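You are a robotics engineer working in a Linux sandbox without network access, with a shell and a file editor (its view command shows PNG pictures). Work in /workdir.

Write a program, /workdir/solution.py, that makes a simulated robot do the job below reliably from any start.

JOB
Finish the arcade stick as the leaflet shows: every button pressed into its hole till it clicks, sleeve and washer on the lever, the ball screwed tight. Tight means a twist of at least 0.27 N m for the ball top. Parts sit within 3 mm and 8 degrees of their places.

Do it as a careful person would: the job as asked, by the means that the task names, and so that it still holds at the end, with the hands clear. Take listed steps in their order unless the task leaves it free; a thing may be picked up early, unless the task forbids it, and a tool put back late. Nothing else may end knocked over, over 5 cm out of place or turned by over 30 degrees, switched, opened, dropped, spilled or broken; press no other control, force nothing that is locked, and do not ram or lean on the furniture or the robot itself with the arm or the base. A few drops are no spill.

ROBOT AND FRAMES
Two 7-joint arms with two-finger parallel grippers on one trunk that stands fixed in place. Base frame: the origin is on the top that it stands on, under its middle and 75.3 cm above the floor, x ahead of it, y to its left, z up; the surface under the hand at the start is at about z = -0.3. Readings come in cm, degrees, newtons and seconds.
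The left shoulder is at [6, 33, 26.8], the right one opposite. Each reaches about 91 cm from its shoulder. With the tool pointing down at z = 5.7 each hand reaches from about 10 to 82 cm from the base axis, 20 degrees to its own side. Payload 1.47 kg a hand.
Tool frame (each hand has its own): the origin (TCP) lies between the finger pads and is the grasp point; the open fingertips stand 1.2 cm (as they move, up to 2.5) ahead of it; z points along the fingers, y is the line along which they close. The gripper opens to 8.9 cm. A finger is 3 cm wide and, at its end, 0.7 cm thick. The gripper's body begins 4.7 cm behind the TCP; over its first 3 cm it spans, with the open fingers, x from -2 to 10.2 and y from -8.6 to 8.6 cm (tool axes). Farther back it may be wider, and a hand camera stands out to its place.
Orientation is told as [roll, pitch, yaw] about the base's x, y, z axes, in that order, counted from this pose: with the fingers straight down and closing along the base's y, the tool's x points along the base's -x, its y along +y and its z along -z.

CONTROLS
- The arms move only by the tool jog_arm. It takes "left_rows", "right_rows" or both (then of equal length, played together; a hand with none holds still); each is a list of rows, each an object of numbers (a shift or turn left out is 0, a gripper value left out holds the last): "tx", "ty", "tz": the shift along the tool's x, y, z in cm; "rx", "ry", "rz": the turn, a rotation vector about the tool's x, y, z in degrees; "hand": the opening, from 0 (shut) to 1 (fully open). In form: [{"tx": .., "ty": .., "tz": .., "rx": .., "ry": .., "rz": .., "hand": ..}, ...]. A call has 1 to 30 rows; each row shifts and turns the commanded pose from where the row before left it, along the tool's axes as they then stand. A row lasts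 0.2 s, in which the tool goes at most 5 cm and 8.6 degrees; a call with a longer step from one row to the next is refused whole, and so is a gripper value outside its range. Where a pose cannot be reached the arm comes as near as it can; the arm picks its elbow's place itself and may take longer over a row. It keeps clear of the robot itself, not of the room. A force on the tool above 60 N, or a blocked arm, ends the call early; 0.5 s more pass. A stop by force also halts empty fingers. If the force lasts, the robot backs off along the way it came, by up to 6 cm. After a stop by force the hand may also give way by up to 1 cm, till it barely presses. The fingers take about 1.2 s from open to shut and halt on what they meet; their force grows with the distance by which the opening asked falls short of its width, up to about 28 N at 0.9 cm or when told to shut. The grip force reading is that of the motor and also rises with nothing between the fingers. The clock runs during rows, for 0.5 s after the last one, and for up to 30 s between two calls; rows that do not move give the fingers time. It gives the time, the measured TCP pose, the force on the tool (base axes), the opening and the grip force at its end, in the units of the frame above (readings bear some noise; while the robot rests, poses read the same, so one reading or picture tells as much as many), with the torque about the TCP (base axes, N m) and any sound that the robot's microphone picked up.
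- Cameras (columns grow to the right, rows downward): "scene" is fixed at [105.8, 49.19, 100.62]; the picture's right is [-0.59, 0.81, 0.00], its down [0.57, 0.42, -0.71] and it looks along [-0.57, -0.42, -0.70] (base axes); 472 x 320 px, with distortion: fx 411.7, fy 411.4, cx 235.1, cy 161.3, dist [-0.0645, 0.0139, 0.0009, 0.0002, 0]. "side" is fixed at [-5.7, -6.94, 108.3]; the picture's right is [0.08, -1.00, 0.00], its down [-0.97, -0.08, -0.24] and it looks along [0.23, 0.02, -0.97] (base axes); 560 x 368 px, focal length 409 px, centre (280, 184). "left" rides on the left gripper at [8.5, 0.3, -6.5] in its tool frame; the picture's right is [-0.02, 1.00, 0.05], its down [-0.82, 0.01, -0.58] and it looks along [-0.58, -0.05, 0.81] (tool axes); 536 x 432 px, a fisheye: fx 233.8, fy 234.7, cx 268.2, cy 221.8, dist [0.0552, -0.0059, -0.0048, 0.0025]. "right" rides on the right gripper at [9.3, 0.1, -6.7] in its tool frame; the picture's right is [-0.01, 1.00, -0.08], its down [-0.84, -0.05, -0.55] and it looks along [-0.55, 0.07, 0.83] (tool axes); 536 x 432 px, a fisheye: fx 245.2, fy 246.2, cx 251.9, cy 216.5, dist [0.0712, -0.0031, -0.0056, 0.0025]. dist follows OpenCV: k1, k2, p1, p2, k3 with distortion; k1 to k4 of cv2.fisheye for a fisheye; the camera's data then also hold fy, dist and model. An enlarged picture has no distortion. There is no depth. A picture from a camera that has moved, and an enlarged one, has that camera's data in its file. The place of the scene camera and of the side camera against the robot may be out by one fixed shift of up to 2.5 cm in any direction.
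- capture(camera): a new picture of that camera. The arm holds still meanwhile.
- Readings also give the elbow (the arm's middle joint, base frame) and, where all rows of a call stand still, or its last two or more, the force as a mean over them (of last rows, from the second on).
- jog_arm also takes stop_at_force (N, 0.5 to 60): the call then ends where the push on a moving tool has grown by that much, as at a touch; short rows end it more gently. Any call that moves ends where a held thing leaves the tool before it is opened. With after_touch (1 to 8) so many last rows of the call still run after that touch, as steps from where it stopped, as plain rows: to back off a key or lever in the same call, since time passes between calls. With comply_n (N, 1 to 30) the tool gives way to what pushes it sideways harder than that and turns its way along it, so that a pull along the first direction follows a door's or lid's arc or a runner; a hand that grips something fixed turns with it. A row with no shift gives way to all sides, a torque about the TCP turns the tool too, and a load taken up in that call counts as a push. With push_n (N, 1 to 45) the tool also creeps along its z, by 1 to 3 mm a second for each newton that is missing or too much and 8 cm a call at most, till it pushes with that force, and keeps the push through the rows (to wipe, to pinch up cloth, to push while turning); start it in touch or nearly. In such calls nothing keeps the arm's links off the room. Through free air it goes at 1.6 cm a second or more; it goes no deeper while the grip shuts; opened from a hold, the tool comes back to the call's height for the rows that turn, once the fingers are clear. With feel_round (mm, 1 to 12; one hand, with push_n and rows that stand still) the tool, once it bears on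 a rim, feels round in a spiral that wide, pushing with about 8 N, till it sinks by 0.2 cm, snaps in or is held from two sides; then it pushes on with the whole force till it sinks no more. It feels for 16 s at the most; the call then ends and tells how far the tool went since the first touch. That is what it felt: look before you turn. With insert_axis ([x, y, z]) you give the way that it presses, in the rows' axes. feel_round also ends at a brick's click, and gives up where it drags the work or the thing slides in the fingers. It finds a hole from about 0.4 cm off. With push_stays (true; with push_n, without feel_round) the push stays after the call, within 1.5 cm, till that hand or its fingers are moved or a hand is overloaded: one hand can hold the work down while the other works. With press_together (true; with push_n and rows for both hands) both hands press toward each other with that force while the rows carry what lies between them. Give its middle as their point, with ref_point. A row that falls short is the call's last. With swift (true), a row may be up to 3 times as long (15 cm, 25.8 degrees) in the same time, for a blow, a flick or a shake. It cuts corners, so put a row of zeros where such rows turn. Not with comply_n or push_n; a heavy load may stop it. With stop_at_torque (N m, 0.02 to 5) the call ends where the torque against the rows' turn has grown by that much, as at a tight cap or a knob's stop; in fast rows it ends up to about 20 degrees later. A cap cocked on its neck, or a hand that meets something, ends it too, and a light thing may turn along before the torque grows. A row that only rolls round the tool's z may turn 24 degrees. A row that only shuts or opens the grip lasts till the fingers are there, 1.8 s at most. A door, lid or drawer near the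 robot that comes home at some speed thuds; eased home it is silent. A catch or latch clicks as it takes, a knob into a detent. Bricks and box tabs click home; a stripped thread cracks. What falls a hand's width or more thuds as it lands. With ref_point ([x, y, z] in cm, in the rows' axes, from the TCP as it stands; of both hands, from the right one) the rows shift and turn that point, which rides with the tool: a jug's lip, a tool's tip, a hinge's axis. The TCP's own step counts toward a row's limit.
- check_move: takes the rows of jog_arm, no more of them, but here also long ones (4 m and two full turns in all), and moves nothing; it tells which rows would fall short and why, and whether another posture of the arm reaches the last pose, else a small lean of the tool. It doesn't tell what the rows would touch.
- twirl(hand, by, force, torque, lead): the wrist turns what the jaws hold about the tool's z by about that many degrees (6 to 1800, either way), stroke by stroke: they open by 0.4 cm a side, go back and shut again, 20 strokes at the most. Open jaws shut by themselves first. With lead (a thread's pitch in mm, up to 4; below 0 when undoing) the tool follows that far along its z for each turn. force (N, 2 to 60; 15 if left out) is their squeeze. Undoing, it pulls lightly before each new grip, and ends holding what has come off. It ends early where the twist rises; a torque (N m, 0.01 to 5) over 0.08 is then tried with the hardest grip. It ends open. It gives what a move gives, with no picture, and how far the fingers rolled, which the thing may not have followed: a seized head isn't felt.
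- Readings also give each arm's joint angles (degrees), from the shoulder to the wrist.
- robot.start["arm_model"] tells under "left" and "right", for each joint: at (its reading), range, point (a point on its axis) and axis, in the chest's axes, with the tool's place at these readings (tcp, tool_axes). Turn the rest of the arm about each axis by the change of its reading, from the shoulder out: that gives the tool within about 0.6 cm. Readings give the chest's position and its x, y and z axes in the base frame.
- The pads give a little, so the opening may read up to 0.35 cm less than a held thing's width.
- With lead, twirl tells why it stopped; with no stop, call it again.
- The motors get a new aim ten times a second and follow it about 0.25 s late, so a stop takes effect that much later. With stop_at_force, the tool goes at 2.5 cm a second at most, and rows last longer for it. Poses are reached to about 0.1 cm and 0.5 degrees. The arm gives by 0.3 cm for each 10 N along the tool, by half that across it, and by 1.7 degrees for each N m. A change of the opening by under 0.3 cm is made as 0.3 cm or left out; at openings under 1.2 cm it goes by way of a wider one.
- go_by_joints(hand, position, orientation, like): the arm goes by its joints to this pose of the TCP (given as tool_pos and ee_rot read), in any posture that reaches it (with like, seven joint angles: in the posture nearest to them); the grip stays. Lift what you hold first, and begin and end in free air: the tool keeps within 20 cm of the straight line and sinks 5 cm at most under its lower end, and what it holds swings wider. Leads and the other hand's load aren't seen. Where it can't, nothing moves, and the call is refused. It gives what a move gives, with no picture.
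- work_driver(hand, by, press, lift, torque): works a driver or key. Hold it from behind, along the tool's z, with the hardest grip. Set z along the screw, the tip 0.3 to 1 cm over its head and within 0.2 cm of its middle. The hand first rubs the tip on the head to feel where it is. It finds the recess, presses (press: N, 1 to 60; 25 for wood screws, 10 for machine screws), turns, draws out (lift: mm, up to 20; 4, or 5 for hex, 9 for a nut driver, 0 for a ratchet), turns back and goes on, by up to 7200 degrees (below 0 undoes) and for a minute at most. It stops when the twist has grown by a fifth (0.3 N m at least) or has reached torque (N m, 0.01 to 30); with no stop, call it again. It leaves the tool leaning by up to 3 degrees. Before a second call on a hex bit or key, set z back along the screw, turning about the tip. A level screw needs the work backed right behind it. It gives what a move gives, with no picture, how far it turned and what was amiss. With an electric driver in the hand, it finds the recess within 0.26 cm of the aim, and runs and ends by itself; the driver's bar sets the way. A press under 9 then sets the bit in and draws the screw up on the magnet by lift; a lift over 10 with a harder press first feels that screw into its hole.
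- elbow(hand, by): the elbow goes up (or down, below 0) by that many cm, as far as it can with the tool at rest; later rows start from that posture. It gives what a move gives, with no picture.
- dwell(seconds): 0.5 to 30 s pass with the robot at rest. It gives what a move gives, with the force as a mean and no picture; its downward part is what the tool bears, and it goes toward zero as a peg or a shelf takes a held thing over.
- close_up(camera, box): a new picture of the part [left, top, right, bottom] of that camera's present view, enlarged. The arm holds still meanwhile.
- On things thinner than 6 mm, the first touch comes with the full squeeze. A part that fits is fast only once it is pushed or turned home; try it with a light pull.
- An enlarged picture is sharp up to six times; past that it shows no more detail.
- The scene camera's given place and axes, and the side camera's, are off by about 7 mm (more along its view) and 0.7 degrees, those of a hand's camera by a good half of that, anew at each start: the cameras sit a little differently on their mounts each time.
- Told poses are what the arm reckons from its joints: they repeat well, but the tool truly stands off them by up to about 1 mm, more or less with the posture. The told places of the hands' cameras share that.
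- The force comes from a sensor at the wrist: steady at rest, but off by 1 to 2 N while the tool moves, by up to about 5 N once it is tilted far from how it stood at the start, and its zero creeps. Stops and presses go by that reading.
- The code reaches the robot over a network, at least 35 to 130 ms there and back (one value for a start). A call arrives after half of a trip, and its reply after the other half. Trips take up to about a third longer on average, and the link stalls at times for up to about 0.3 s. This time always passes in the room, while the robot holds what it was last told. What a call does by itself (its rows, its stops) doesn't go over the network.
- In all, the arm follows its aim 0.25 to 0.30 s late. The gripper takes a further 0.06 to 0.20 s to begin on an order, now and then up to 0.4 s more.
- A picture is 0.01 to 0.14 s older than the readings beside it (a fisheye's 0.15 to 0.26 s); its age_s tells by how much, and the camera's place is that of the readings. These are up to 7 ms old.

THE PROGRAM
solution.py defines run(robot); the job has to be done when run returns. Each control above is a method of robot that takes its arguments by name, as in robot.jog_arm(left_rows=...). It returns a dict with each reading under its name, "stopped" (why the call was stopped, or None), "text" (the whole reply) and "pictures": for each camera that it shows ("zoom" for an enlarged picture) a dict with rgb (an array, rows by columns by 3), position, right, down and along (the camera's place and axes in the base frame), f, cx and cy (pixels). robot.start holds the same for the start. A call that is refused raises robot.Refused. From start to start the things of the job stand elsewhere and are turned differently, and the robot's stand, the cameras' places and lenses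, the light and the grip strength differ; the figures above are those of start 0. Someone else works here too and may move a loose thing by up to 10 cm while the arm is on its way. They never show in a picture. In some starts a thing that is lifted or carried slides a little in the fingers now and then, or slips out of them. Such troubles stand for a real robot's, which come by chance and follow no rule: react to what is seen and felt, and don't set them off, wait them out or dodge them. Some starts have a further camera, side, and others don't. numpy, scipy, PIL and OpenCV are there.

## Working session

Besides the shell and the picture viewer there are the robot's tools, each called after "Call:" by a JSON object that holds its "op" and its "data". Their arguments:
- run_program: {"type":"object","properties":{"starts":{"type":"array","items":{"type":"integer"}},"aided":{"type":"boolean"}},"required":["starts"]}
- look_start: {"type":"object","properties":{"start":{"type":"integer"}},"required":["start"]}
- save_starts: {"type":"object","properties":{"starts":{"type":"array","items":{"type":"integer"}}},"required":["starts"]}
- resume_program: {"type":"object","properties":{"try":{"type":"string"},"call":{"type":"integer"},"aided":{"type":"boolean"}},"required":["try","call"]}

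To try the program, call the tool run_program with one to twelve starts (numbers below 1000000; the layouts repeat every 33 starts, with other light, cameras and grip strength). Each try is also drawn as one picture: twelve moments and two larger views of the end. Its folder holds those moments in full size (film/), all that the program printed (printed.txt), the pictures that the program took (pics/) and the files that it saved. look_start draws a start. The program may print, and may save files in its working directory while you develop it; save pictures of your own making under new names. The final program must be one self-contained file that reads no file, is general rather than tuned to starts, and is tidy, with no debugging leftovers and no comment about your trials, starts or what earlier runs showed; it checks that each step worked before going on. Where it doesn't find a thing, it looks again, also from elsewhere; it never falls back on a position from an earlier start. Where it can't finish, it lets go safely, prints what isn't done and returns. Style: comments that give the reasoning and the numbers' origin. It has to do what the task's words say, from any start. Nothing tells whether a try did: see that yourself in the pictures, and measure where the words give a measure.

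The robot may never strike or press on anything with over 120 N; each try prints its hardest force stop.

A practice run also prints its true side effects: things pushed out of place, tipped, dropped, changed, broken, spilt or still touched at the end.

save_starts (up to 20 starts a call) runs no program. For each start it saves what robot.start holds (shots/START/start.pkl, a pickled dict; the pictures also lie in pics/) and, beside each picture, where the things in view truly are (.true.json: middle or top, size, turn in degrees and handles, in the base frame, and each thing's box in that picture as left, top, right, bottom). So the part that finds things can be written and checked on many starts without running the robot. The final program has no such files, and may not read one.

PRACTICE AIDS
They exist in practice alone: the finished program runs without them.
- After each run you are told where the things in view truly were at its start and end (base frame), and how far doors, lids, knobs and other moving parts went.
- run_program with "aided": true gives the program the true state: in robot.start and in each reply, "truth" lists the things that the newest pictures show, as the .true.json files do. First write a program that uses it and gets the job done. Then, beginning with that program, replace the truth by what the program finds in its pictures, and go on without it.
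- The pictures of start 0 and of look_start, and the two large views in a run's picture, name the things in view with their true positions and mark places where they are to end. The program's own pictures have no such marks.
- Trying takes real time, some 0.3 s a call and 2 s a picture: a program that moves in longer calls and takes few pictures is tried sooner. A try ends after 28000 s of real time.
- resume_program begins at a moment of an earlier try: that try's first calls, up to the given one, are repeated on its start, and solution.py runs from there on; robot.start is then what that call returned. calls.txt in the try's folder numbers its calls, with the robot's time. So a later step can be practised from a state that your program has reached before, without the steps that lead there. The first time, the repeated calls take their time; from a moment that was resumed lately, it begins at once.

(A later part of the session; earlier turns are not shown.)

```bash
cd /workdir/dev; cat > sumlog.sh <<'E'
#!/bin/bash
for n in "$@"; do d=$(ls -d /workdir/runs/*_start$n | tail -1); echo "== $n ($((n%33))) done $(grep -c DONE $d/log.txt)"; grep -E 'TROUBLE|  <|real|NO PLAN|REPLAN|SLID|PUT|Error|File|sweep.* -[0-9.]+ [-0-9.]+$|lowered 0\.|press 45' $d/log.txt | grep -v 'twirl.*rose to the torque' | cut -c1-${W:-190} | head -${N:-22}; done
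E
chmod +x sumlog.sh; ./sumlog.sh 77 90 71; grep -hE 'sweep|leaflet|plan |touched|calibrated' ../runs/014*/log.txt | cut -c1-170
```

```text
== 77 (11) done 15
[148] sweep left -62.3 [-44.0, 120.0] -0.53 -66.0
[203]   < jog_arm 198.9 stopped in row 4 (left hand): the held thing left the tool; the commanded pose is now the measured one []
[203] TROUBLE small button 2 the left arm stopped: stopped in row 4 (left hand): the held thing left the tool; the commanded pose is now the measured one
[223] SLID ERR [0.02, -0.07, -0.13] tilt 5/4
[226] PUT [52.56, -18.3, 1.46] 0.0 3.63
[255] press 45 True -0.02 0.1
[279] press 45 True 0.04 0.0
[292] SLID ERR [0.02, 0.05, -0.12] tilt 3/1
[305] press 45 True 0.09 0.91
[331] press 45 True 0.06 0.71
[355] press 45 False 0.19 0.76
[379] press 45 False 0.2 0.14
[403] press 45 True 0.02 0.64
[455] press 45 True 0.03 0.89
[479] press 45 True -0.02 1.0
[507] PUT [52.56, -18.3, 1.52] 0.0 0.01
[535] press 45 True -0.02 0.45
[553] lowered 0.15 2.94 [-0.08, 0.03, 0.0] [0.5, 3.0, 1.1]
[573] lowered 0.15 2.26 [-0.0, -0.05, 1.26] [0.7, 0.5, 1.5]
[575] lowered 0.3 2.26 [0.07, -0.01, 0.93] [0.3, 0.5, 0.3]
[585] lowered 0.15 2.26 [0.03, -0.05, 1.08] [0.5, 0.4, 0.5]
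[587] lowered 0.3 2.26 [-0.04, -0.02, -0.02] [0.3, 0.4, 0.5]
== 90 (24) done 13
[80]   < go_by_joints 66.6  ['the left upper arm leant on something, up to 6 N']
[146] sweep left -61.3 [-120.0, -78.0] -2.03 -44.0
[174] lowered 0.15 0.69 [-0.03, 0.07, 0.11] [-2.5, 0.1, 0.5]
[216] SLID ERR [0.07, -0.01, -0.16] tilt 2/0
[258] REPLAN
[270] PUT [44.32, -18.16, 1.41] 0.0 5.04
[289] SLID ERR [0.3, -0.09, -0.11] tilt 1/0
[289] PUT [52.26, 28.93, 1.41] 0.0 5.57
[355] PUT [43.05, 29.34, 1.42] 0.0 0.84
[431] press 45 True 0.02 1.49
[442] SLID ERR [0.13, -0.1, -0.04] tilt 0/0
[456] press 45 True 0.01 0.54
[504] press 45 True -0.09 0.81
[529] NO PLAN sleeve [33.59, -1.06, -0.17] 86.14
[668] TROUBLE sleeve it is no longer where it was seen
[843] TROUBLE sleeve it is not in sight
[977] TROUBLE sleeve it is not in sight
[1112] TROUBLE sleeve it is not in sight
[1250] TROUBLE sleeve it is no longer where it was seen
[1318] REPLAN
[1328] PUT [40.56, 31.95, 1.86] 57.0 17.7
[1372] PUT [40.56, 31.95, 1.74] 0.0 4.48
== 71 (5) done 6
[172] NO PLAN small button 1 [64.33, 14.22, 6.11] 153.19
[176] TROUBLE small button 1 it is no longer where it was seen
[201] lowered 0.15 0.68 [0.0, -0.01, 0.01] [-0.2, 0.3, 0.0]
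[216] REPLAN
[240] NO PLAN small button 4 [64.33, 14.22, 6.11] 153.19
[259] lowered 0.15 0.68 [0.01, 0.03, 0.09] [-0.4, 3.2, 2.2]
[267] NO PLAN small button 1 [64.33, 14.22, 6.11] 153.19
[400] NO PLAN small button 1 [83.03, -23.68, 3.66] 165.74
[400] TROUBLE small button 1 no hand can take it
[400] NO PLAN small button 1 [83.03, -23.68, 3.66] 165.74
[533] NO PLAN small button 1 [62.77, 17.16, 5.86] 154.36
[533] TROUBLE small button 1 no hand can take it
[533] NO PLAN small button 1 [62.77, 17.16, 5.86] 154.36
[668] NO PLAN small button 1 [62.75, 17.16, 5.86] 154.15
[668] TROUBLE small button 1 no hand can take it
[668] NO PLAN small button 1 [62.75, 17.16, 5.86] 154.15
[803] NO PLAN small button 1 [62.75, 17.18, 5.81] 153.59
[803] TROUBLE small button 1 no hand can take it
[840] PUT [60.5, -9.19, 2.34] 84.0 2.86
[908] PUT [60.5, -9.19, 2.34] 84.0 3.13
[972] PUT [60.5, -9.19, 2.34] 84.0 1.78
[1036] PUT [60.5, -9.19, 2.34] 84.0 4.23
[13] leaflet 5000 3342 [32.6, 7.99, 13.74] [17.76, 15.92] [0.84, 0.22, 0.51]
[13] sweep left 85.3 [-120.0, 120.0] 3.63 -52.0
[13] sweep right 29.4 [-120.0, 120.0] 17.84 -46.0
[152] calibrated 19 0.93 [60.23, 14.82, 5.29] 0.97 [0.55, 0.24, 0.03, -0.03, -0.17, 0.21] [0.08, 0.12, 0.64, -0.33, 0.39, 0.19]
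[152] leaflet 6547 4414 [31.75, 11.69, 12.58] [21.71, 14.37] [0.84, 0.21, 0.5]
[152] plan 0.85 0.41 [10.2, -9.3, -0.0]
[152] sweep left -61.7 [-120.0, 120.0] 0.21 -80.0
[152] sweep right 37.7 [-120.0, 120.0] 18.56 -46.0
[172] touched [-0.19, -0.19]
[172] recalibrated -0.19 0.85 [60.24, 14.82, 5.1] 96.87 [0.49, 0.15, 0.24, -0.0, -0.24, 0.2] [0.09, 0.07, 0.88, -0.32, 0.4, 0.18]
[13] leaflet 5663 3503 [23.95, 0.77, 12.96] [16.39, 15.03] [0.86, 0.09, 0.51]
[13] sweep left 68.8 [-120.0, 120.0] 5.54 -24.0
[13] sweep right 43.2 [-120.0, 120.0] 6.9 -34.0
[148] calibrated 18 0.96 [51.74, 5.06, 4.59] 0.98 [-0.27, -0.11, 0.5, 0.06, -0.09, -0.02] [0.64, 0.19, -0.42, 0.13, 0.52, 0.26]
[148] leaflet 6201 5271 [26.19, 6.5, 12.78] [21.5, 15.53] [0.86, -0.0, 0.5]
[148] plan 0.82 0.41 [10.2, -10.1, -0.0]
[148] sweep left -62.3 [-44.0, 120.0] -0.53 -66.0
[148] sweep right 25.8 [-120.0, 120.0] 8.23 -32.0
[170] touched [-0.08, -0.07]
[170] recalibrated -0.07 0.95 [51.75, 5.07, 4.52] 98.12 [-0.2, -0.14, 0.6, 0.05, -0.02, 0.01] [0.59, 0.18, -0.31, 0.1, 0.47, 0.23]
[13] leaflet 5273 3443 [24.27, 0.67, 13.22] [16.72, 15.31] [0.85, 0.14, 0.5]
[13] sweep left 38.5 [-120.0, 120.0] 5.59 -22.0
[13] sweep right 25.7 [-120.0, 120.0] 6.97 -38.0
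[146] calibrated 19 0.79 [45.37, 9.61, 4.26] 0.98 [0.15, -0.28, 0.61, 0.35, 0.0, 0.24] [0.37, 0.41, 0.69, -0.03, 0.03, -0.11]
[146] leaflet 7080 5104 [24.44, 3.96, 12.43] [22.48, 15.48] [0.86, 0.09, 0.5]
[146] plan 0.73 0.42 [9.2, -10.8, -0.0]
[146] sweep left -61.3 [-120.0, -78.0] -2.03 -44.0
[146] sweep right 40.0 [-120.0, 120.0] 5.3 -42.0
[157] touched [0.13]
[157] recalibrated 0.13 0.76 [45.36, 9.56, 4.39] 98.38 [0.17, -0.36, 0.31, 0.53, 0.03, 0.24] [0.46, 0.46, 0.62, -0.05, 0.1, -0.06]
```

```bash
cd /workdir; ls; ls dev dev/src; wc -l dev/src/*.py; ls runs | tail -30
```

```text
dev
pics
runs
shots
solution.py
start0
dev:
armfit.py
ba0.py
base0.py
build.py
ed.py
exp_survey.py
hooks.py
lib.py
m.png
m2.png
mont.py
show.py
src
sumlog.sh
t1.py
t2.py
t_bench.py
t_cal.py
t_case.py
t_cloud.py
t_mock.py
t_parts.py
t_plan.py
t_prof.py
truth.py
x3.npy
x3b.npy

dev/src:
a_core.py
b_arm.py
c_view.py
d_edges.py
e_case.py
f_bench.py
g_parts.py
h_room.py
i_survey.py
j_plan.py
k_job.py
    85 dev/src/a_core.py
   248 dev/src/b_arm.py
    84 dev/src/c_view.py
   109 dev/src/d_edges.py
   114 dev/src/e_case.py
   106 dev/src/f_bench.py
   269 dev/src/g_parts.py
   178 dev/src/h_room.py
   279 dev/src/i_survey.py
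   143 dev/src/j_plan.py
   318 dev/src/k_job.py
  1933 total
003_start5
004_start5
005_start3
006_start3
007_start3
008_start3
009_start1025
009_start32
010_start17
011_start38
011_start41
012_start33
012_start38
012_start41
012_start55
012_start57
012_start61
013_start36
013_start39
013_start44
014_start71
014_start77
014_start90
```

```bash
cd /workdir/dev; cat src/a_core.py src/b_arm.py
```

```text
"""Finishes the arcade stick: twelve buttons, the sleeve, the washer and the ball top.

Both hands first look at the bench from above.  The case's holes calibrate the hand cameras, the
leaflet's view "from above" tells which colour goes where, and the parts are found by their
outlines.  Each part is then fetched, measured in the fingers, fitted and checked, in the order of
the leaflet's steps.

Lengths are in cm, angles in degrees, forces in N, all in the base frame unless a name says
otherwise.  A pose is a position and a matrix whose columns are the axes.
"""
import collections
import contextlib
import copy
import functools
import itertools

import cv2
import numpy as np
from scipy import ndimage
from scipy.optimize import linear_sum_assignment
from scipy.signal import fftconvolve
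from scipy.sparse.csgraph import dijkstra
from scipy.spatial import cKDTree
from scipy.spatial.transform import Rotation

# ------------------------------------------------------------------------------------ geometry

UP = np.array([0.0, 0.0, 1.0])
FINGERS_DOWN = np.diag([-1.0, 1.0, -1.0])  # the tool's axes at roll = pitch = yaw = 0


def norm(v):
    return np.linalg.norm(v, axis=-1)


def dot(a, b):
    return np.sum(a * b, axis=-1)


def unit(v):
    return v / (norm(v)[..., None] + 1e-12)


def across(v, axis):
    """The part of v that is square to the unit vector axis."""
    return v - dot(v, axis)[..., None] * axis


def angle(a, b):
    return np.degrees(np.arccos(np.clip(dot(unit(a), unit(b)), -1, 1)))


def angle_about(axis, a, b):
    """The signed turn about the unit vector axis that takes a towards b."""
    return np.degrees(np.arctan2(dot(axis, np.cross(a, b)), dot(across(a, axis), b)))


def heading(degrees):
    a = np.radians(degrees)
    return np.stack([np.cos(a), np.sin(a), np.zeros_like(a)], axis=-1)


def turn(rotation_vector):
    flat = Rotation.from_rotvec(np.reshape(rotation_vector, (-1, 3)), degrees=True)
    return flat.as_matrix().reshape(np.shape(rotation_vector) + (3,))


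def turn_vector(matrix):
    return Rotation.from_matrix(matrix).as_rotvec(degrees=True)


def axes_from(z, y):
    """Axes with the given z, and with y as near to the given one as that allows."""
    z = unit(z)
    y = unit(across(y, z))
    return np.stack(np.broadcast_arrays(np.cross(y, z), y, z), axis=-1)


def axes_along(z):
    """Some axes with the given z."""
    return axes_from(z, np.eye(3)[np.argmin(np.abs(z), axis=-1)])


def rotate(axes, v):
    return np.einsum('...ij,...j->...i', axes, v)
# ------------------------------------------------------------------------------------ the arms

FULL_OPENING = 8.9
ROW_SHIFT, ROW_TURN = 4.5, 8.0  # a little under the 5 cm and 8.6 degrees that a row may take
REST = [{'tz': 0.0}] * 2        # the arm lags by 0.3 s; two idle rows let it settle fully

# The right arm as balls (link, x, y, z, radius), from the shoulder with all joints at zero,
# measured on pictures of the robot.  The left arm is its mirror image.
ARM_BALLS = np.array([
    (0, 0, 0, -26, 6.6), (0, 0, 0, -21, 5.8), (0, 0, 0, -16, 5.6), (1, 0, 0, -11, 5.4),
    (1, 0, 0, -6, 5.4), (1, 0, 1, -1, 5.4), (1, 0, 5, 0, 5), (2, 0, 8, 0, 5), (2, 0, 7, 6, 5),
    (2, 0, 4, 12, 5), (2, 0, 0, 18, 5), (3, 1, 0, 23, 5), (3, 5, 0, 29, 5), (4, 5, -8, 29, 5),
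    (4, 2, -7, 35, 5), (4, -1.5, -3, 41, 4.6), (4, -2.5, 0, 46, 4.4), (5, -2.5, -3, 51, 4.4),
    (5, -2.5, -7, 57, 4), (5, -2.5, -7, 63.5, 4.6), (6, -2.5, 0, 63.5, 4.8), (6, -6, 0, 63.5, 4),
    (6, -10.1, 0, 64, 4.6), (6, -10.1, 0, 69, 4.2)])
COLUMN = 9  # so many of these balls make up the column and the shoulder's housing


def fingertip(opening):
    """How far the fingertips stand ahead of the TCP: they swing back as they open."""
    return np.interp(opening, [3.1, 4.9, 6.7, FULL_OPENING], [2.45, 2.28, 1.94, 1.2])


def finger_balls(opening):
    """The pads (3.2 wide, 4 long, 0.6 thick) and the ribs behind them, as balls in tool axes."""
    y, tip = opening / 2, fingertip(opening)
    one = [(x, y + 0.3, tip - back, 0.33)
           for x in (-1.25, -0.42, 0.42, 1.25) for back in (0.33, 1.2, 2.3, 3.6)]
    one += [(0, y + 0.65, tip - back, 0.8) for back in (1.5, 2.6, 3.8)]
    return np.vstack([one, np.array(one) * (1, -1, 1, 1)])


FINGERS = len(finger_balls(0))


class Trouble(Exception):
    """A step did not work out; the message says what was seen or felt."""


class Arm:
    """One arm: its readings, its shape and kinematics, and its plain moves."""

    def __init__(self, robot, name, readings):
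        self.robot, self.name, self.readings = robot, name, readings
        self.side = 1 if name == 'left' else -1
        self.lens_fix = np.zeros(6)  # the camera's true shift and turn against its told place
        self.hold = None  # the part in the fingers, posed in the tool's frame

        model = robot.start['arm_model'][name]
        chest_axes, chest = np.array(readings['chest axes']), np.array(readings['chest position'])
        self.limits = np.array(model['range'])
        self.points = np.array(model['point']) @ chest_axes + chest
        self.shafts = unit(np.array(model['axis']) @ chest_axes)
        # Turn the told model back to all joints at zero, where the arm points straight up.
        turns, shifts = self.links(-np.array(model['at']))
        self.points = rotate(turns[:7], self.points) + shifts[:7]
        self.shafts = rotate(turns[:7], self.shafts)
        self.zero_tcp = turns[7] @ (model['tcp'] @ chest_axes + chest) + shifts[7]
        self.zero_axes = turns[7] @ (model['tool_axes'] @ chest_axes).T
        self.shoulder = self.points[0]
        # Joint 1 swings the shoulder's housing about, and the leaflet may stand within its sweep.
        # So it keeps to this range, which is widened once the leaflet has been seen.
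        self.sweep = self.joints[[0, 0]]

        self.optics = robot.capture(camera=name)['pictures'][name]
        self.eye = (self.optics['position'] - self.position) @ self.axes
        self.eye_axes = np.array([self.optics[k] for k in ('right', 'down', 'along')]) @ self.axes
        # The free view runs from the picture's top to the fingertips; gaze is its middle.
        top = turn(53 * self.optics['cy'] / self.optics['fy'] * self.eye_axes[0]) @ self.eye_axes[2]
        self.gaze = unit(top + unit(fingertip(FULL_OPENING) * UP + (1.6, 0, 0) - self.eye))

    @property
    def position(self):
        return np.array(self.readings[self.name + '_tool_pos'])

    @property
    def axes(self):
        told = Rotation.from_euler('xyz', self.readings[self.name + '_ee_rot'], degrees=True)
        return told.as_matrix() @ FINGERS_DOWN

    @property
    def joints(self):
        return np.array(self.readings[self.name + '_joint angles'])

    @property
    def opening(self):
        return self.readings[self.name + '_grip_width']

    @property
    def force(self):
        return np.array(self.readings[self.name + '_wrist_force'])

    @property
    def parked(self):
        """The posture that is folded up high and to its own side, out of the other arm's way."""
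        first = np.clip(-65, *self.sweep)
        return np.array([first, -20, -65 - first, 55, 0, 130, 0])

    def links(self, joints):
        """The turn and shift of links 0 to 7 for one posture or for an array of them."""
        turns = [np.broadcast_to(np.eye(3), joints.shape[:-1] + (3, 3))]
        shifts = [np.zeros(joints.shape[:-1] + (3,))]
        for i, (point, shaft) in enumerate(zip(self.points, self.shafts)):
            own = turn(joints[..., i, None] * shaft)
            shifts.append(shifts[-1] + rotate(turns[-1], point - own @ point))
            turns.append(turns[-1] @ own)
        return np.stack(turns, axis=-3), np.stack(shifts, axis=-2)

    def forward(self, joints):
        turns, shifts = self.links(joints)
        last = turns[..., 7, :, :]
        return last @ self.zero_tcp + shifts[..., 7, :], last @ self.zero_axes

    def inverse(self, position, axes):
        """Elbow-up postures for tool poses, and how far they are from any limit.

        Joint 3 is at zero unless joint 1 would leave its sweep.  The slack is in degrees, and
        below zero where a pose is out of reach.  The last joint's axis passes beside the wrist, on
        the side that the forearm points to, so the wrist's place and the forearm's direction are
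        found from each other in turn.
        """
        def swung(radians, start, towards):
            return np.cos(radians)[..., None] * start + np.sin(radians)[..., None] * towards

        position, z = np.broadcast_arrays(position, axes[..., 2])
        upper, fore, hand = np.diff([*self.points[[0, 3, 5]], self.zero_tcp], axis=0)
        a, b, signs = norm(upper), norm(fore), np.sign(self.shafts.sum(axis=1))
        aside = unit(across(position - self.shoulder, z))
        for _ in range(25):
            wrist = position - self.shoulder - hand[2] * z + hand[0] * aside
            span = np.clip(norm(wrist), abs(a - b) + 0.1, a + b - 0.1)
            at_shoulder = np.arccos((a * a + span * span - b * b) / (2 * a * span))
            at_wrist = np.arccos((b * b + span * span - a * a) / (2 * b * span))
            off_axis = at_shoulder + np.arctan2(upper[0], upper[2])  # of the wrist, from joint 3
            bend = off_axis + at_wrist - np.arctan2(fore[0], fore[2])
            first = np.clip(signs[0] * angle_about(UP, heading(0), wrist), *self.sweep) * signs[0]
            out, left = heading(first), heading(first + 90)
            third = np.arcsin(np.clip(dot(wrist, left) / (span * np.sin(off_axis)), -1, 1))
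            lift = (np.arctan2(dot(wrist, out), wrist[..., 2])
                    - np.arctan2(np.sin(off_axis) * np.cos(third), np.cos(off_axis)))
            along, ahead = swung(lift, UP, out), swung(third, swung(lift, out, -UP), left)
            forearm = swung(bend, along, ahead)
            aside = unit(aside + unit(across(forearm, z)))
        hinge = unit(np.cross(forearm, z))
        joints = signs * np.stack([
            first, *np.degrees([lift, third, bend]),
            angle_about(forearm, np.cross(along, ahead), hinge), angle(forearm, z),
            angle_about(z, hinge, axes @ self.zero_axes[1])], axis=-1)
        slack = np.minimum(joints - self.limits[:, 0], self.limits[:, 1] - joints).min(axis=-1)
        # A stretched elbow or wrist is singular, so these count as limits too.
        slack = np.min([slack, np.degrees(at_shoulder + at_wrist) - 12, angle(forearm, z) - 12,
                        80 - np.abs(joints[..., 2])], axis=0)
        reached = norm(self.forward(joints)[0] - position) < 0.3
        return joints, np.where(reached, slack, -1.0)

    def hand_balls(self, opening):
        """The fingers, their knuckles, the body and the camera, as balls in tool axes."""
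        out = np.interp(opening, [0, 3.6, FULL_OPENING], [3.9, 5.6, 7.4])
        back = np.interp(opening, [0, 3.6, FULL_OPENING], [-4.3, -4.9, -6.8])
        root = np.array([0, opening / 2 + 1.0, fingertip(opening) - 4.9, 1.3])
        knuckle, hinge = np.array([0, out, back, 1.4]), np.array([0, 3.6, -9, 1.5])
        one = np.vstack([np.linspace(root, knuckle, 4), np.linspace(knuckle, hinge, 3)[1:],
                         (root + (0, 1.3, -6, 1.5)) / 2,
                         (0.4, 2.8, -7.2, 2.8), (0, 2, -11, 3.7), (0, 1.5, -14, 3.9)])
        camera = np.append(self.eye - 1.3 * self.eye_axes[2], 2.1)
        middle = [(0.4, 0, -7, 2.7), (0, 0, -17, 5.2), (-4.2, 0, -9.5, 2), (-4.2, 0, -11, 2),
                  (4.5, 0, -11.3, 1.4), (6.6, 0, -10, 1.4), camera]
        return np.vstack([finger_balls(opening), one, one * (1, -1, 1, 1), middle])

    def arm_balls(self, joints):
        """The middles of ARM_BALLS in these postures."""
        turns, shifts = self.links(joints)
        link = ARM_BALLS[:, 0].astype(int)
        at_zero = self.shoulder + ARM_BALLS[:, 1:4] * (1, -self.side, 1)
        return rotate(turns[..., link, :, :], at_zero) + shifts[..., link, :]

    def balls(self, parked=False):
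        """The whole arm and hand, as they stand now or when parked."""
        hand, joints = self.hand_balls(self.opening), self.parked if parked else self.joints
        position, axes = self.forward(joints) if parked else (self.position, self.axes)
        return np.vstack([np.c_[self.arm_balls(joints), ARM_BALLS[:, 4]],
                          np.c_[position + hand[:, :3] @ axes.T, hand[:, 3]]])

    def call(self, control, **arguments):
        reply = getattr(self.robot, control)(**arguments)
        self.readings.update(reply)
        return reply

    def jog(self, rows, **options):
        """Plays rows, 30 to a call.  A stop that was not asked for is trouble."""
        for first in range(0, len(rows), 30):
            reply = self.call('jog_arm', **{self.name + '_rows': rows[first:first + 30]}, **options)
            if reply['stopped'] and not options:
                raise Trouble(f"the {self.name} arm stopped: {reply['stopped']}")
            if reply['stopped']:
                break
        return reply

    def rows_through(self, poses, pace=1.0):
        """Rows that lead from the present pose straight to each of the poses in turn."""
        rows, here, axes = [], self.position, self.axes
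        for there, wanted in poses:
            shift, twist = there - here, turn_vector(axes.T @ wanted)
            count = int(max(norm(shift) / ROW_SHIFT, norm(twist) / ROW_TURN) / pace) + 1
            for _ in range(count):
                step = np.append(shift @ axes, twist) / count
                rows.append(dict(zip(('tx', 'ty', 'tz', 'rx', 'ry', 'rz'), step.tolist())))
                axes = axes @ turn(twist / count)
            here = there
        return rows

    def follow(self, poses, pace=1.0, within=0.3):
        """Moves through free air.  Rows are relative, so what is left over is made up after."""
        position, axes = poses[-1]
        for _ in range(3):
            self.jog(self.rows_through(poses, pace) + REST)
            miss = norm(self.position - position)
            if miss < within and norm(turn_vector(axes.T @ self.axes)) < 1:
                return
            if miss > 3:
                break
            poses = poses[-1:]
        if miss > within:
            raise Trouble(f'the {self.name} hand fell {miss:.1f} cm short of its aim')

    def glide(self, position, axes=None, **options):
        self.follow([(position, self.axes if axes is None else axes)], **options)

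    def swing(self, joints):
        """Goes by the joints to a posture; False if the robot refuses that."""
        position, axes = self.forward(joints)
        told = Rotation.from_matrix(axes @ FINGERS_DOWN).as_euler('xyz', degrees=True)
        try:
            reply = self.call('go_by_joints', hand=self.name, position=position.tolist(),
                              orientation=told.tolist(), like=joints.tolist())
        except self.robot.Refused:
            return False
        if reply['stopped']:
            raise Trouble(f"the {self.name} arm stopped: {reply['stopped']}")
        return True

    def feel(self, shift, force, row=0.3):
        """Shifts slowly till the push has grown by force; True if it touched something."""
        rows = self.rows_through([(self.position + shift, self.axes)], row / ROW_SHIFT)
        return bool(self.jog(rows, stop_at_force=force)['stopped'])

    def set_opening(self, opening):
        self.jog([{'hand': float(np.clip(opening / FULL_OPENING, 0, 1))}])
```

```bash
cd /workdir/dev; cat src/c_view.py src/d_edges.py src/e_case.py src/f_bench.py
```

```text
# ------------------------------------------------------------------------------------ pictures

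FIELD = 61  # the fisheyes' image circle ends a few degrees beyond this angle from their axis


def sample(image, pixels):
    """An image's values at any array of (column, row) places."""
    flat = pixels.reshape(-1, 2).astype(np.float32)
    padded = np.resize(flat, (len(flat) // 1024 + 1, 1024, 2))  # cv2 limits a map's sides
    values = cv2.remap(image, padded, None, cv2.INTER_LINEAR)
    values = values.reshape((-1,) + image.shape[2:])[:len(flat)]
    return values.reshape(pixels.shape[:-1] + image.shape[2:]).astype(np.float32)


class Camera:
    """A hand's camera at one place, as a fisheye or enlarged."""

    def __init__(self, arm, picture=None):
        self.arm = arm
        if picture is None:
            picture = arm.optics
            self.told = arm.position + arm.axes @ arm.eye, arm.eye_axes @ arm.axes.T
        else:
            self.told = (np.array(picture['position']),
                         np.array([picture[k] for k in ('right', 'down', 'along')]))
        self.focal = np.array([picture['f'], picture.get('fy', picture['f'])])
        # The told centre counts from a pixel's corner, cv2 from its middle.
        self.centre = np.array([picture['cx'], picture['cy']]) - 0.5
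        self.bend = picture['dist'] if picture.get('model') == 'fisheye' else None
        self.size = np.array(picture['rgb'].shape[1::-1])
        self.correct(arm.lens_fix)

    def correct(self, fix):
        self.eye = self.told[0] + fix[:3] @ self.told[1]
        self.rows = turn(fix[3:]) @ self.told[1]

    def project(self, points):
        seen = (points - self.eye) @ self.rows.T
        if self.bend is None:
            return self.centre + self.focal * seen[..., :2] / np.maximum(seen[..., 2:], 1e-3)
        off = np.arctan2(norm(seen[..., :2]), seen[..., 2])
        bent = off * np.polyval([*self.bend[::-1], 1], off * off)
        return self.centre + self.focal * unit(seen[..., :2]) * bent[..., None]

    def detail(self, point):
        """Pixels to a cm at that point."""
        depth = norm(point - self.eye) if self.bend is not None else (point - self.eye) @ self.rows[2]
        return self.focal[0] / np.maximum(depth, 1e-3)

    def open_pixels(self, balls):
        """255 where the picture shows the room, 0 outside the image circle and behind balls."""
        mask = np.zeros(self.size[::-1], np.uint8)
        rim = self.eye + turn([0, FIELD, 0]) @ UP @ self.rows
        radius = norm(self.project(rim) - self.centre)
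        cv2.circle(mask, self.centre.astype(int), int(radius), 255, -1)
        sight = balls[:, :3] - self.eye
        near = (angle(sight, self.rows[2]) < 75) & (norm(sight) > 1.5 * balls[:, 3])
        ring = heading(np.arange(0, 360, 30))
        for ball, frame in zip(balls[near], axes_along(sight[near])):
            outline = self.project(ball[:3] + (1.15 * ball[3] + 0.08) * ring @ frame.T)
            if np.abs(outline).max() < 3e4:
                cv2.fillConvexPoly(mask, outline.astype(np.int32), 0)
        mask[[0, -1]] = mask[:, [0, -1]] = 0
        return cv2.erode(mask, np.ones((5, 5), np.uint8))


class View(Camera):
    """A picture, lightly smoothed, with the robot's own parts masked out."""

    def __init__(self, arm, picture, balls):
        super().__init__(arm, picture)
        # Sixteen steps to a grey level keep what the smoothing gains in dark parts.
        self.image = cv2.GaussianBlur(picture['rgb'].astype(np.uint16) * 16, (0, 0), 0.9)
        self.mask = self.open_pixels(balls)
        steps = np.diff(self.image[::4, ::2].astype(np.float32), axis=1) / 16
        shown = self.mask[::4, 2::2] > 0
        # Most of a picture is plain, so the median step between pixels is its grain.
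        self.grain = max(np.median(norm(steps)[shown]), 0.5) if shown.any() else 1.0

    def colours(self, points):
        return sample(self.image, self.project(points)) / 16

    def shows(self, points):
        return sample(self.mask, self.project(points)) > 254
# ------------------------------------------------------------------------------------ edges
# Things are measured by laying their outline over the edges in the pictures.  An outline is points
# and the tangents there, which run anticlockwise round the inside as the camera sees it.

# From red, green and blue to brightness and two colour differences.  These count double, since a
# shadow changes them little.
OPPONENT = (unit(np.array([[1.0, 1, 1], [1, -1, 0], [1, 1, -2]])) * [[1], [2], [2]]).T


def circle(middle, radius, count):
    spokes = heading(np.arange(count) * 360 / count)
    return middle + radius * spokes, np.cross(UP, spokes)


def rectangle(middle, half, spacing):
    corners = middle + np.array([(-1, -1, 0), (1, -1, 0), (1, 1, 0), (-1, 1, 0)]) * (*half, 0)
    sides = []
    for a, b in zip(corners, np.roll(corners, -1, axis=0)):
        points = np.linspace(a, b, int(norm(b - a) / spacing) + 3)[1:-1]
        sides.append((points, np.broadcast_to(unit(b - a), points.shape)))
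    return join(sides)


def join(tuples):
    return tuple(np.concatenate(arrays) for arrays in zip(*tuples))


def grid(middle, axes, half, step):
    """Points of a plane as the rows and columns of an image."""
    x, y = (np.arange(-round(h / step), round(h / step) + 1) * step for h in half)
    return middle + x[:, None] * axes[:, 0] + y[:, None, None] * axes[:, 1]


def gradient(image):
    """The change from pixel to pixel, along the rows (real) and down the columns (imaginary)."""
    return (cv2.Scharr(image, -1, 1, 0) + 1j * cv2.Scharr(image, -1, 0, 1)) / 32


def blur(field, sigma):
    return ndimage.gaussian_filter(field, sigma, truncate=2.5)


def find_edges(view, points, tangents, reach, brighter=0):
    """Looks across an outline, up to reach to either side, for the strongest edge.

    brighter is 1 where the outside has to be the brighter, -1 the inside, and 0 for any edge.
    Returns the outward normals, how far along them the edges lie, and their weights, 0 to 1.
    """
    normals = unit(np.cross(tangents, view.eye - points))
    step = max(0.6 / view.detail(points.mean(axis=0)), reach / 14)
    count = max(round(reach / step), 2)
    offsets = np.arange(-count - 2, count + 3) * step
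    lines = points[:, None] + offsets[:, None] * normals[:, None]
    along = np.array([-2, 0, 2])[:, None, None, None] * step * tangents[:, None]
    colours = view.colours(lines + along).mean(axis=0) @ OPPONENT
    change = colours[:, 2:] - colours[:, :-2]
    brighter = np.reshape(brighter, (-1, 1))
    strength = np.where(brighter == 0, norm(change) / 1.5, brighter * change[..., 0])
    before, at, after = strength[:, :-2], strength[:, 1:-1], strength[:, 2:]
    peaks = np.where((at > before) & (at >= after), np.maximum(at, 0), 0)
    offsets = offsets[2:-2]
    best = np.arange(len(points)), np.argmax(peaks * (1 - 0.5 * (offsets / offsets[0]) ** 2), axis=1)
    curve = np.maximum(2 * at - before - after, 1e-6)[best]
    between = np.clip((after - before)[best] / (2 * curve), -0.5, 0.5)
    weights = peaks[best] ** 2 / (peaks[best] ** 2 + (2.5 * view.grain) ** 2)
    return normals, offsets[best[1]] + step * between, weights * view.shows(points)


def solve(rows, offsets, weights, spread, doubts, drift=0.0):
    """The step of the unknowns that best explains the edges' offsets, heedless of stray edges.

    rows tell how each offset depends on the unknowns.  doubts tell how far these may be off their
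    first guess, from which they have moved by drift so far.
    """
    pull, step = (spread / np.array(doubts)) ** 2, np.zeros(rows.shape[1])
    for width in (3, 2, 1.5, 1, 1):
        trust = weights / (1 + ((offsets - rows @ step) / (width * spread)) ** 2) ** 2
        step = np.linalg.solve((rows.T * trust) @ rows + np.diag(pull),
                               rows.T @ (trust * offsets) - pull * drift)
    return step


def match(views, plane, outlines, tone=lambda colours: colours.max(axis=-1)):
    """Slides flat outlines (points, tangents, brighter) over a plane as the views show it.

    Returns the share of the best one that lies on edges, its index, and its place on the plane.
    """
    step = norm(plane[0, 1] - plane[0, 0])
    field, seen = np.zeros(plane.shape[:2]), 0
    for view in (view for view in views if view.shows(plane[::8, ::8]).any()):
        slope, shown = gradient(tone(view.colours(plane))), view.shows(plane)
        field, seen = field + shown * slope / (np.abs(slope) + view.grain), seen + shown
    shape = [cv2.getOptimalDFTSize(n) for n in field.shape]
    spectrum = np.fft.fft2(blur(field / np.maximum(seen, np.max(seen) / 2 + 0.5), 0.7), shape)
    results = []
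    for index, (points, tangents, brighter) in enumerate(outlines):
        stamp = np.zeros(shape, complex)
        column, row = np.round(points[:, :2] / step).astype(int).T
        np.add.at(stamp, (row, column), brighter * (tangents[:, 1] - 1j * tangents[:, 0]))
        score = np.fft.ifft2(spectrum * np.fft.fft2(stamp).conj()).real
        score = score[:plane.shape[0], :plane.shape[1]] / np.abs(brighter).sum()
        results.append((score.max(), index, plane.reshape(-1, 3)[score.argmax()]))
    return max(results, key=lambda result: result[0])


def hue(views, spots):
    """The median colour at each view's spots, as a unit vector so that brightness drops out."""
    colours = np.vstack([view.colours(points)[view.shows(points)] for view, points in zip(views, spots)])
    return unit(np.median(unit(colours), axis=0)) if len(colours) else np.zeros(3)
# ------------------------------------------------------------------------------------ the case
# Sizes of the case and the parts were measured in enlarged pictures.  A kit may be some percent
# larger or smaller as a whole; that scale is taken from the case.  The case's frame lies in the
# middle of its panel, with x away from the lever and y towards the row of small holes.

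CASE_HALF, CASE_HEIGHT = np.array([12.215, 8.39]), 4.37
MAT_HALF, MAT_THICKNESS = np.array([33.2, 15.55]), 0.95
# The holes in the order of the leaflet's steps: small ones, upper row, lower row.
HOLES = np.array([(x, y, 0) for ys in ((5.73,) * 4, (-0.753, 0.582, 0.582, 0.015),
                                       (-4.47, -3.134, -3.134, -3.709))
                  for x, y in zip((-1.34, 2.10, 5.635, 9.163), ys)])
HOLE_RADII = np.repeat([1.108, 1.402], [4, 8])
LEVER, LEVER_HEIGHT = np.array([-7.837, -1.327, 0]), 3.3
STRIPES, STRIPE_HALF = np.array([(x, 5.36, 0) for x in (-10.44, -9.57, -8.72)]), (0.31, 1.92)


def panel_outline(covered):
    """The panel's points, tangents and brighter side: holes, the logo's stripes, then the rim."""
    pieces = [(circle(hole, radius, 20), -1 if has_button else 1)
              for hole, radius, has_button in zip(HOLES, HOLE_RADII, covered)]
    pieces += [(rectangle(stripe, STRIPE_HALF, 0.7), -1) for stripe in STRIPES]
    pieces += [(rectangle(0, CASE_HALF, 1.0), 1)]
    return join((*piece, np.full(len(piece[0]), brighter)) for piece, brighter in pieces)


class Case:
    def __init__(self):
        # The robot stands on the same table, so this height is right to a cm or so.
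        self.middle = (MAT_THICKNESS + CASE_HEIGHT - 0.5) * UP
        self.axes, self.scale = np.eye(3), 1.0
        self.filled = []  # the seats that have their parts

    def at(self, points):
        return self.middle + self.scale * points @ self.axes.T

    @property
    def foot(self):
        return self.middle[2] - CASE_HEIGHT * self.scale

    @property
    def fitted(self):
        return [seat.pose(seat.home) for seat in self.filled]

    @property
    def covered(self):
        """For each hole, whether it has its button."""
        return [any(np.all(seat.place == hole) for seat in self.filled) for hole in HOLES]

    def inset(self, points):
        """How far the points lie inside the panel's edge."""
        return np.min(CASE_HALF * self.scale - np.abs((points - self.middle) @ self.axes[:, :2]), axis=-1)

    def solids(self):
        half = np.append(CASE_HALF, CASE_HEIGHT / 2) * self.scale
        return [Box(self.middle - half[2] * UP, self.axes, half),
                Drum(self.at(LEVER + LEVER_HEIGHT / 2 * UP), UP, 0.3, LEVER_HEIGHT * self.scale),
                *(solid for part in self.fitted for solid in part.solids())]

    def search(self, views, near, half):
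        """Looks for the panel, turned any way, round a place; True if it was found."""
        points, tangents, brighter = panel_outline(self.covered)
        turns = turn(np.arange(0, 360, 3.0)[:, None] * UP)
        plane = grid(np.append(near[:2], self.middle[2]), np.eye(3), half, 0.3)
        score, best, place = match(
            views, plane, [(self.scale * points @ t.T, tangents @ t.T, brighter) for t in turns])
        _log('case search', score, place, best * 3)  #dev
        if score > 0.28:  # the panel scores about 0.5, other things under 0.2
            self.middle, self.axes = place, turns[best]
        return score > 0.28

    def outline_from(self, eye):
        points, tangents, brighter = panel_outline(self.covered)
        rim = np.any(np.abs(points[:, :2]) > CASE_HALF - 0.01, axis=1)
        covered = np.any(norm(points[:, None] - HOLES[self.covered]) < 2.2, axis=1)
        points, tangents = self.at(points), tangents @ self.axes.T
        # The near rim has the case's equally dark wall behind it.
        clear = ~covered & ~(rim & (dot(np.cross(tangents, UP), eye - points) > -1))
        pieces = [(points[clear], tangents[clear], brighter[clear])]
        for part in self.fitted:
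            spokes, tangents, brighter = part.shape.outline_from(eye - part.middle, UP)
            above = np.flatnonzero((part.middle + spokes)[:, 2] > self.middle[2] - 0.005)[::3]
            pieces.append((part.middle + spokes[above], tangents[above], brighter[above]))
        return join(pieces)

    def fit(self, views, reaches, doubts, cameras=()):
        """Fits shift, yaw and scale to the views, and with them the given arms' camera mounts.

        Returns the share of the outline that lies on edges.
        """
        drift = np.concatenate([np.zeros(5)] + [arm.lens_fix for arm in cameras])
        # The mounts are told to about 0.4 cm and 0.4 degrees.
        doubts = np.append(doubts, np.full(6 * len(cameras), 0.4))
        for reach in reaches:
            equations = []
            for view in views:
                view.correct(view.arm.lens_fix)
                points, tangents, brighter = self.outline_from(view.eye)
                normals, offsets, weights = find_edges(view, points, tangents, reach, brighter)
                spokes = points - self.middle
                mount = np.hstack([-normals @ view.rows.T,
                                   np.radians(np.cross(points - view.eye, normals)) @ view.rows.T])
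                rows = np.column_stack([normals, np.radians(np.cross(spokes, normals)[:, 2]),
                                        dot(spokes, normals),
                                        *[mount * (arm is view.arm) for arm in cameras]])
                sharp = min(view.detail(self.middle) / 15, 1) ** 2
                equations.append((rows, offsets, weights * sharp, view.shows(points) * sharp))
            rows, offsets, weights, most = join(equations)
            step = solve(rows, offsets, weights, reach / 3, doubts, drift)
            drift += step
            self.middle, self.axes = self.middle + step[:3], turn(step[3] * UP) @ self.axes
            self.scale *= 1 + step[4]
            for arm, fix in zip(cameras, drift[5:].reshape(-1, 6)):
                arm.lens_fix = fix.copy()
        return np.sum(weights * (np.abs(offsets - rows @ step) < 0.06)) / max(most.sum(), 25)
# ------------------------------------------------------------------------------------ the bench


def stereo(first, second):
    """Points in space from two views that differ by a shift.

    Both are redrawn so that each row is a plane through the two eyes and each column an angle
    within it.  A point then lies in the same row of both, the farther apart the nearer it is.
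    """
    step, span = 1 / 220, 112  # about a fisheye's pixel, in radians; enough for things 16 cm away
    shift = second.eye - first.eye
    columns, rows = np.arange(-1.15 - span * step, 1.15, step), np.arange(-1.25, 1.25, step)
    within, about = np.meshgrid(columns, rows)
    rays = np.dstack([np.cos(within) * np.sin(about), np.cos(within) * np.cos(about), np.sin(within)])
    rays = rays @ axes_from(shift, -UP).T
    images = [view.colours(view.eye + rays) for view in (first, second)]
    matcher = cv2.StereoSGBM_create(0, span, 5, P1=200, P2=1200, disp12MaxDiff=1, uniquenessRatio=15,
                                    speckleWindowSize=30, speckleRange=2)
    apart = matcher.compute(*(image.astype(np.uint8) for image in images)) / 16 * step
    slope = gradient(images[0])
    # Only an edge that crosses the rows tells its shift.
    good = (norm(slope.real) > np.maximum(1.3 * first.grain, 0.5 * norm(slope.imag))) & (apart > 10 * step)
    ranges = norm(shift) * np.cos(within - apart)[good] / np.sin(apart[good])
    points = first.eye + ranges[:, None] * rays[good]
    return points[first.shows(points) & second.shows(points)]


def standing_points(pairs, table):
    """Points on whatever stands on the bench, on which several pairs of views agree."""
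    clouds = [stereo(*pair) for pair in pairs]
    clouds = [cloud[cloud[:, 2] > table + 2] for cloud in clouds]
    points = np.vstack([np.zeros((0, 3)), *clouds])
    votes = sum(cKDTree(cloud).query(points, distance_upper_bound=0.6)[0] < 1 for cloud in clouds)
    # Stray matches crowd just over the table, while few views reach up to the tall things.
    agreed = votes >= np.where(points[:, 2] > table + 8, 2, 3)
    return np.unique(np.round(points[agreed] * 2), axis=0) / 2


class Mat:
    """The mat under the case.  Its tan border is redder than its grey-green face."""

    def __init__(self, views, case):
        self.half = MAT_HALF * case.scale
        points, tangents = rectangle(0, self.half - 0.2, 0.3)
        turns = turn(np.arange(0, 180, 0.5)[:, None] * UP)
        plane = grid(np.append(case.middle[:2], case.foot), np.eye(3), (48, 48), 0.3)
        score, best, self.middle = match(
            views, plane, [(points @ t.T, tangents @ t.T, np.ones(len(points))) for t in turns],
            lambda colours: 400 * np.log((colours[..., 0] + 20) / (colours[..., 1] + 20)))
        self.axes = turns[best]
        _log('mat', score, self.middle, best / 2)  #dev
        if score < 0.2:  # it scores about 0.6
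            raise Trouble('the mat is not in sight')

    def solids(self):
        return [Box(self.middle - UP, self.axes, np.append(self.half, 1))]

    def inset(self, points):
        """How far the points lie inside the mat's edge."""
        return np.min(self.half - np.abs((points - self.middle) @ self.axes[:, :2]), axis=-1)


class Leaflet:
    """The leaflet on its sloping stand; x runs to the reader's right, y up the page."""

    def __init__(self, cloud, table, random):
        tall = cloud[cloud[:, 2] > table + 8]  # over the case and the other low things
        if len(tall) < 300:
            raise Trouble('the leaflet is not in sight')
        a, b, c = tall[random.integers(len(tall), size=(3, 500))]
        normals = unit(np.cross(b - a, c - a))
        members = np.abs(tall @ normals.T - dot(a, normals)) < 0.5
        sloping = (np.abs(normals[:, 2]) > 0.2) & (np.abs(normals[:, 2]) < 0.9)
        page = tall[members[:, np.argmax(members.sum(axis=0) * sloping)]]
        for _ in range(3):
            middle = page.mean(axis=0)
            normal = np.linalg.svd(page - middle, full_matrices=False)[2][2]
            page = tall[np.abs((tall - middle) @ normal) < 0.7]
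            page = page[cKDTree(page).query_ball_point(page, 5, return_length=True) > 60]
        self.axes = axes_from(normal * np.sign(normal[2]), UP)
        low, high = np.percentile((page - middle) @ self.axes[:, :2], [0.2, 99.8], axis=0)
        low[1] = (table - middle[2]) / self.axes[2, 1]
        self.middle, self.half = middle + self.axes[:, :2] @ (low + high) / 2, (high - low) / 2
        _log('leaflet', len(tall), len(page), self.middle, self.half, self.axes[:, 2])  #dev

    def solids(self):
        """The board, and the narrower prop behind it."""
        return [Box(self.middle - depth * self.axes[:, 2], self.axes, np.append(self.half - less, depth))
                for less, depth in ((0, 0.7), (4, 7))]

    def read_colours(self, views):
        """Each hole's colour in the drawing "from above".

        The drawing shows the finished panel at about 0.4 of its size.
        """
        points, tangents, brighter = panel_outline([True] * len(HOLES))
        scales = np.arange(0.3, 0.5, 0.005)
        page = grid(self.middle, self.axes, self.half, 0.1)
        views = [view for view in views if angle(view.eye - self.middle, self.axes[:, 2]) < 60]
        for view in sorted(views, key=lambda view: -view.shows(page[:100:8, ::8]).sum())[:12]:
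            score, best, middle = match([view], page, [(scale * points, tangents, brighter) for scale in scales])
            _log('plan', score, scales[best], (middle - self.middle) @ self.axes)  #dev
            dots = np.array([middle + scales[best] * circle(hole, 0.45, 8)[0] @ self.axes.T for hole in HOLES])
            if score > 0.55 and view.shows(dots).all():  # it scores 0.8, the other drawings under 0.3
                return np.array([hue([view], [points]) for points in dots])
        raise Trouble('the leaflet could not be read')
```

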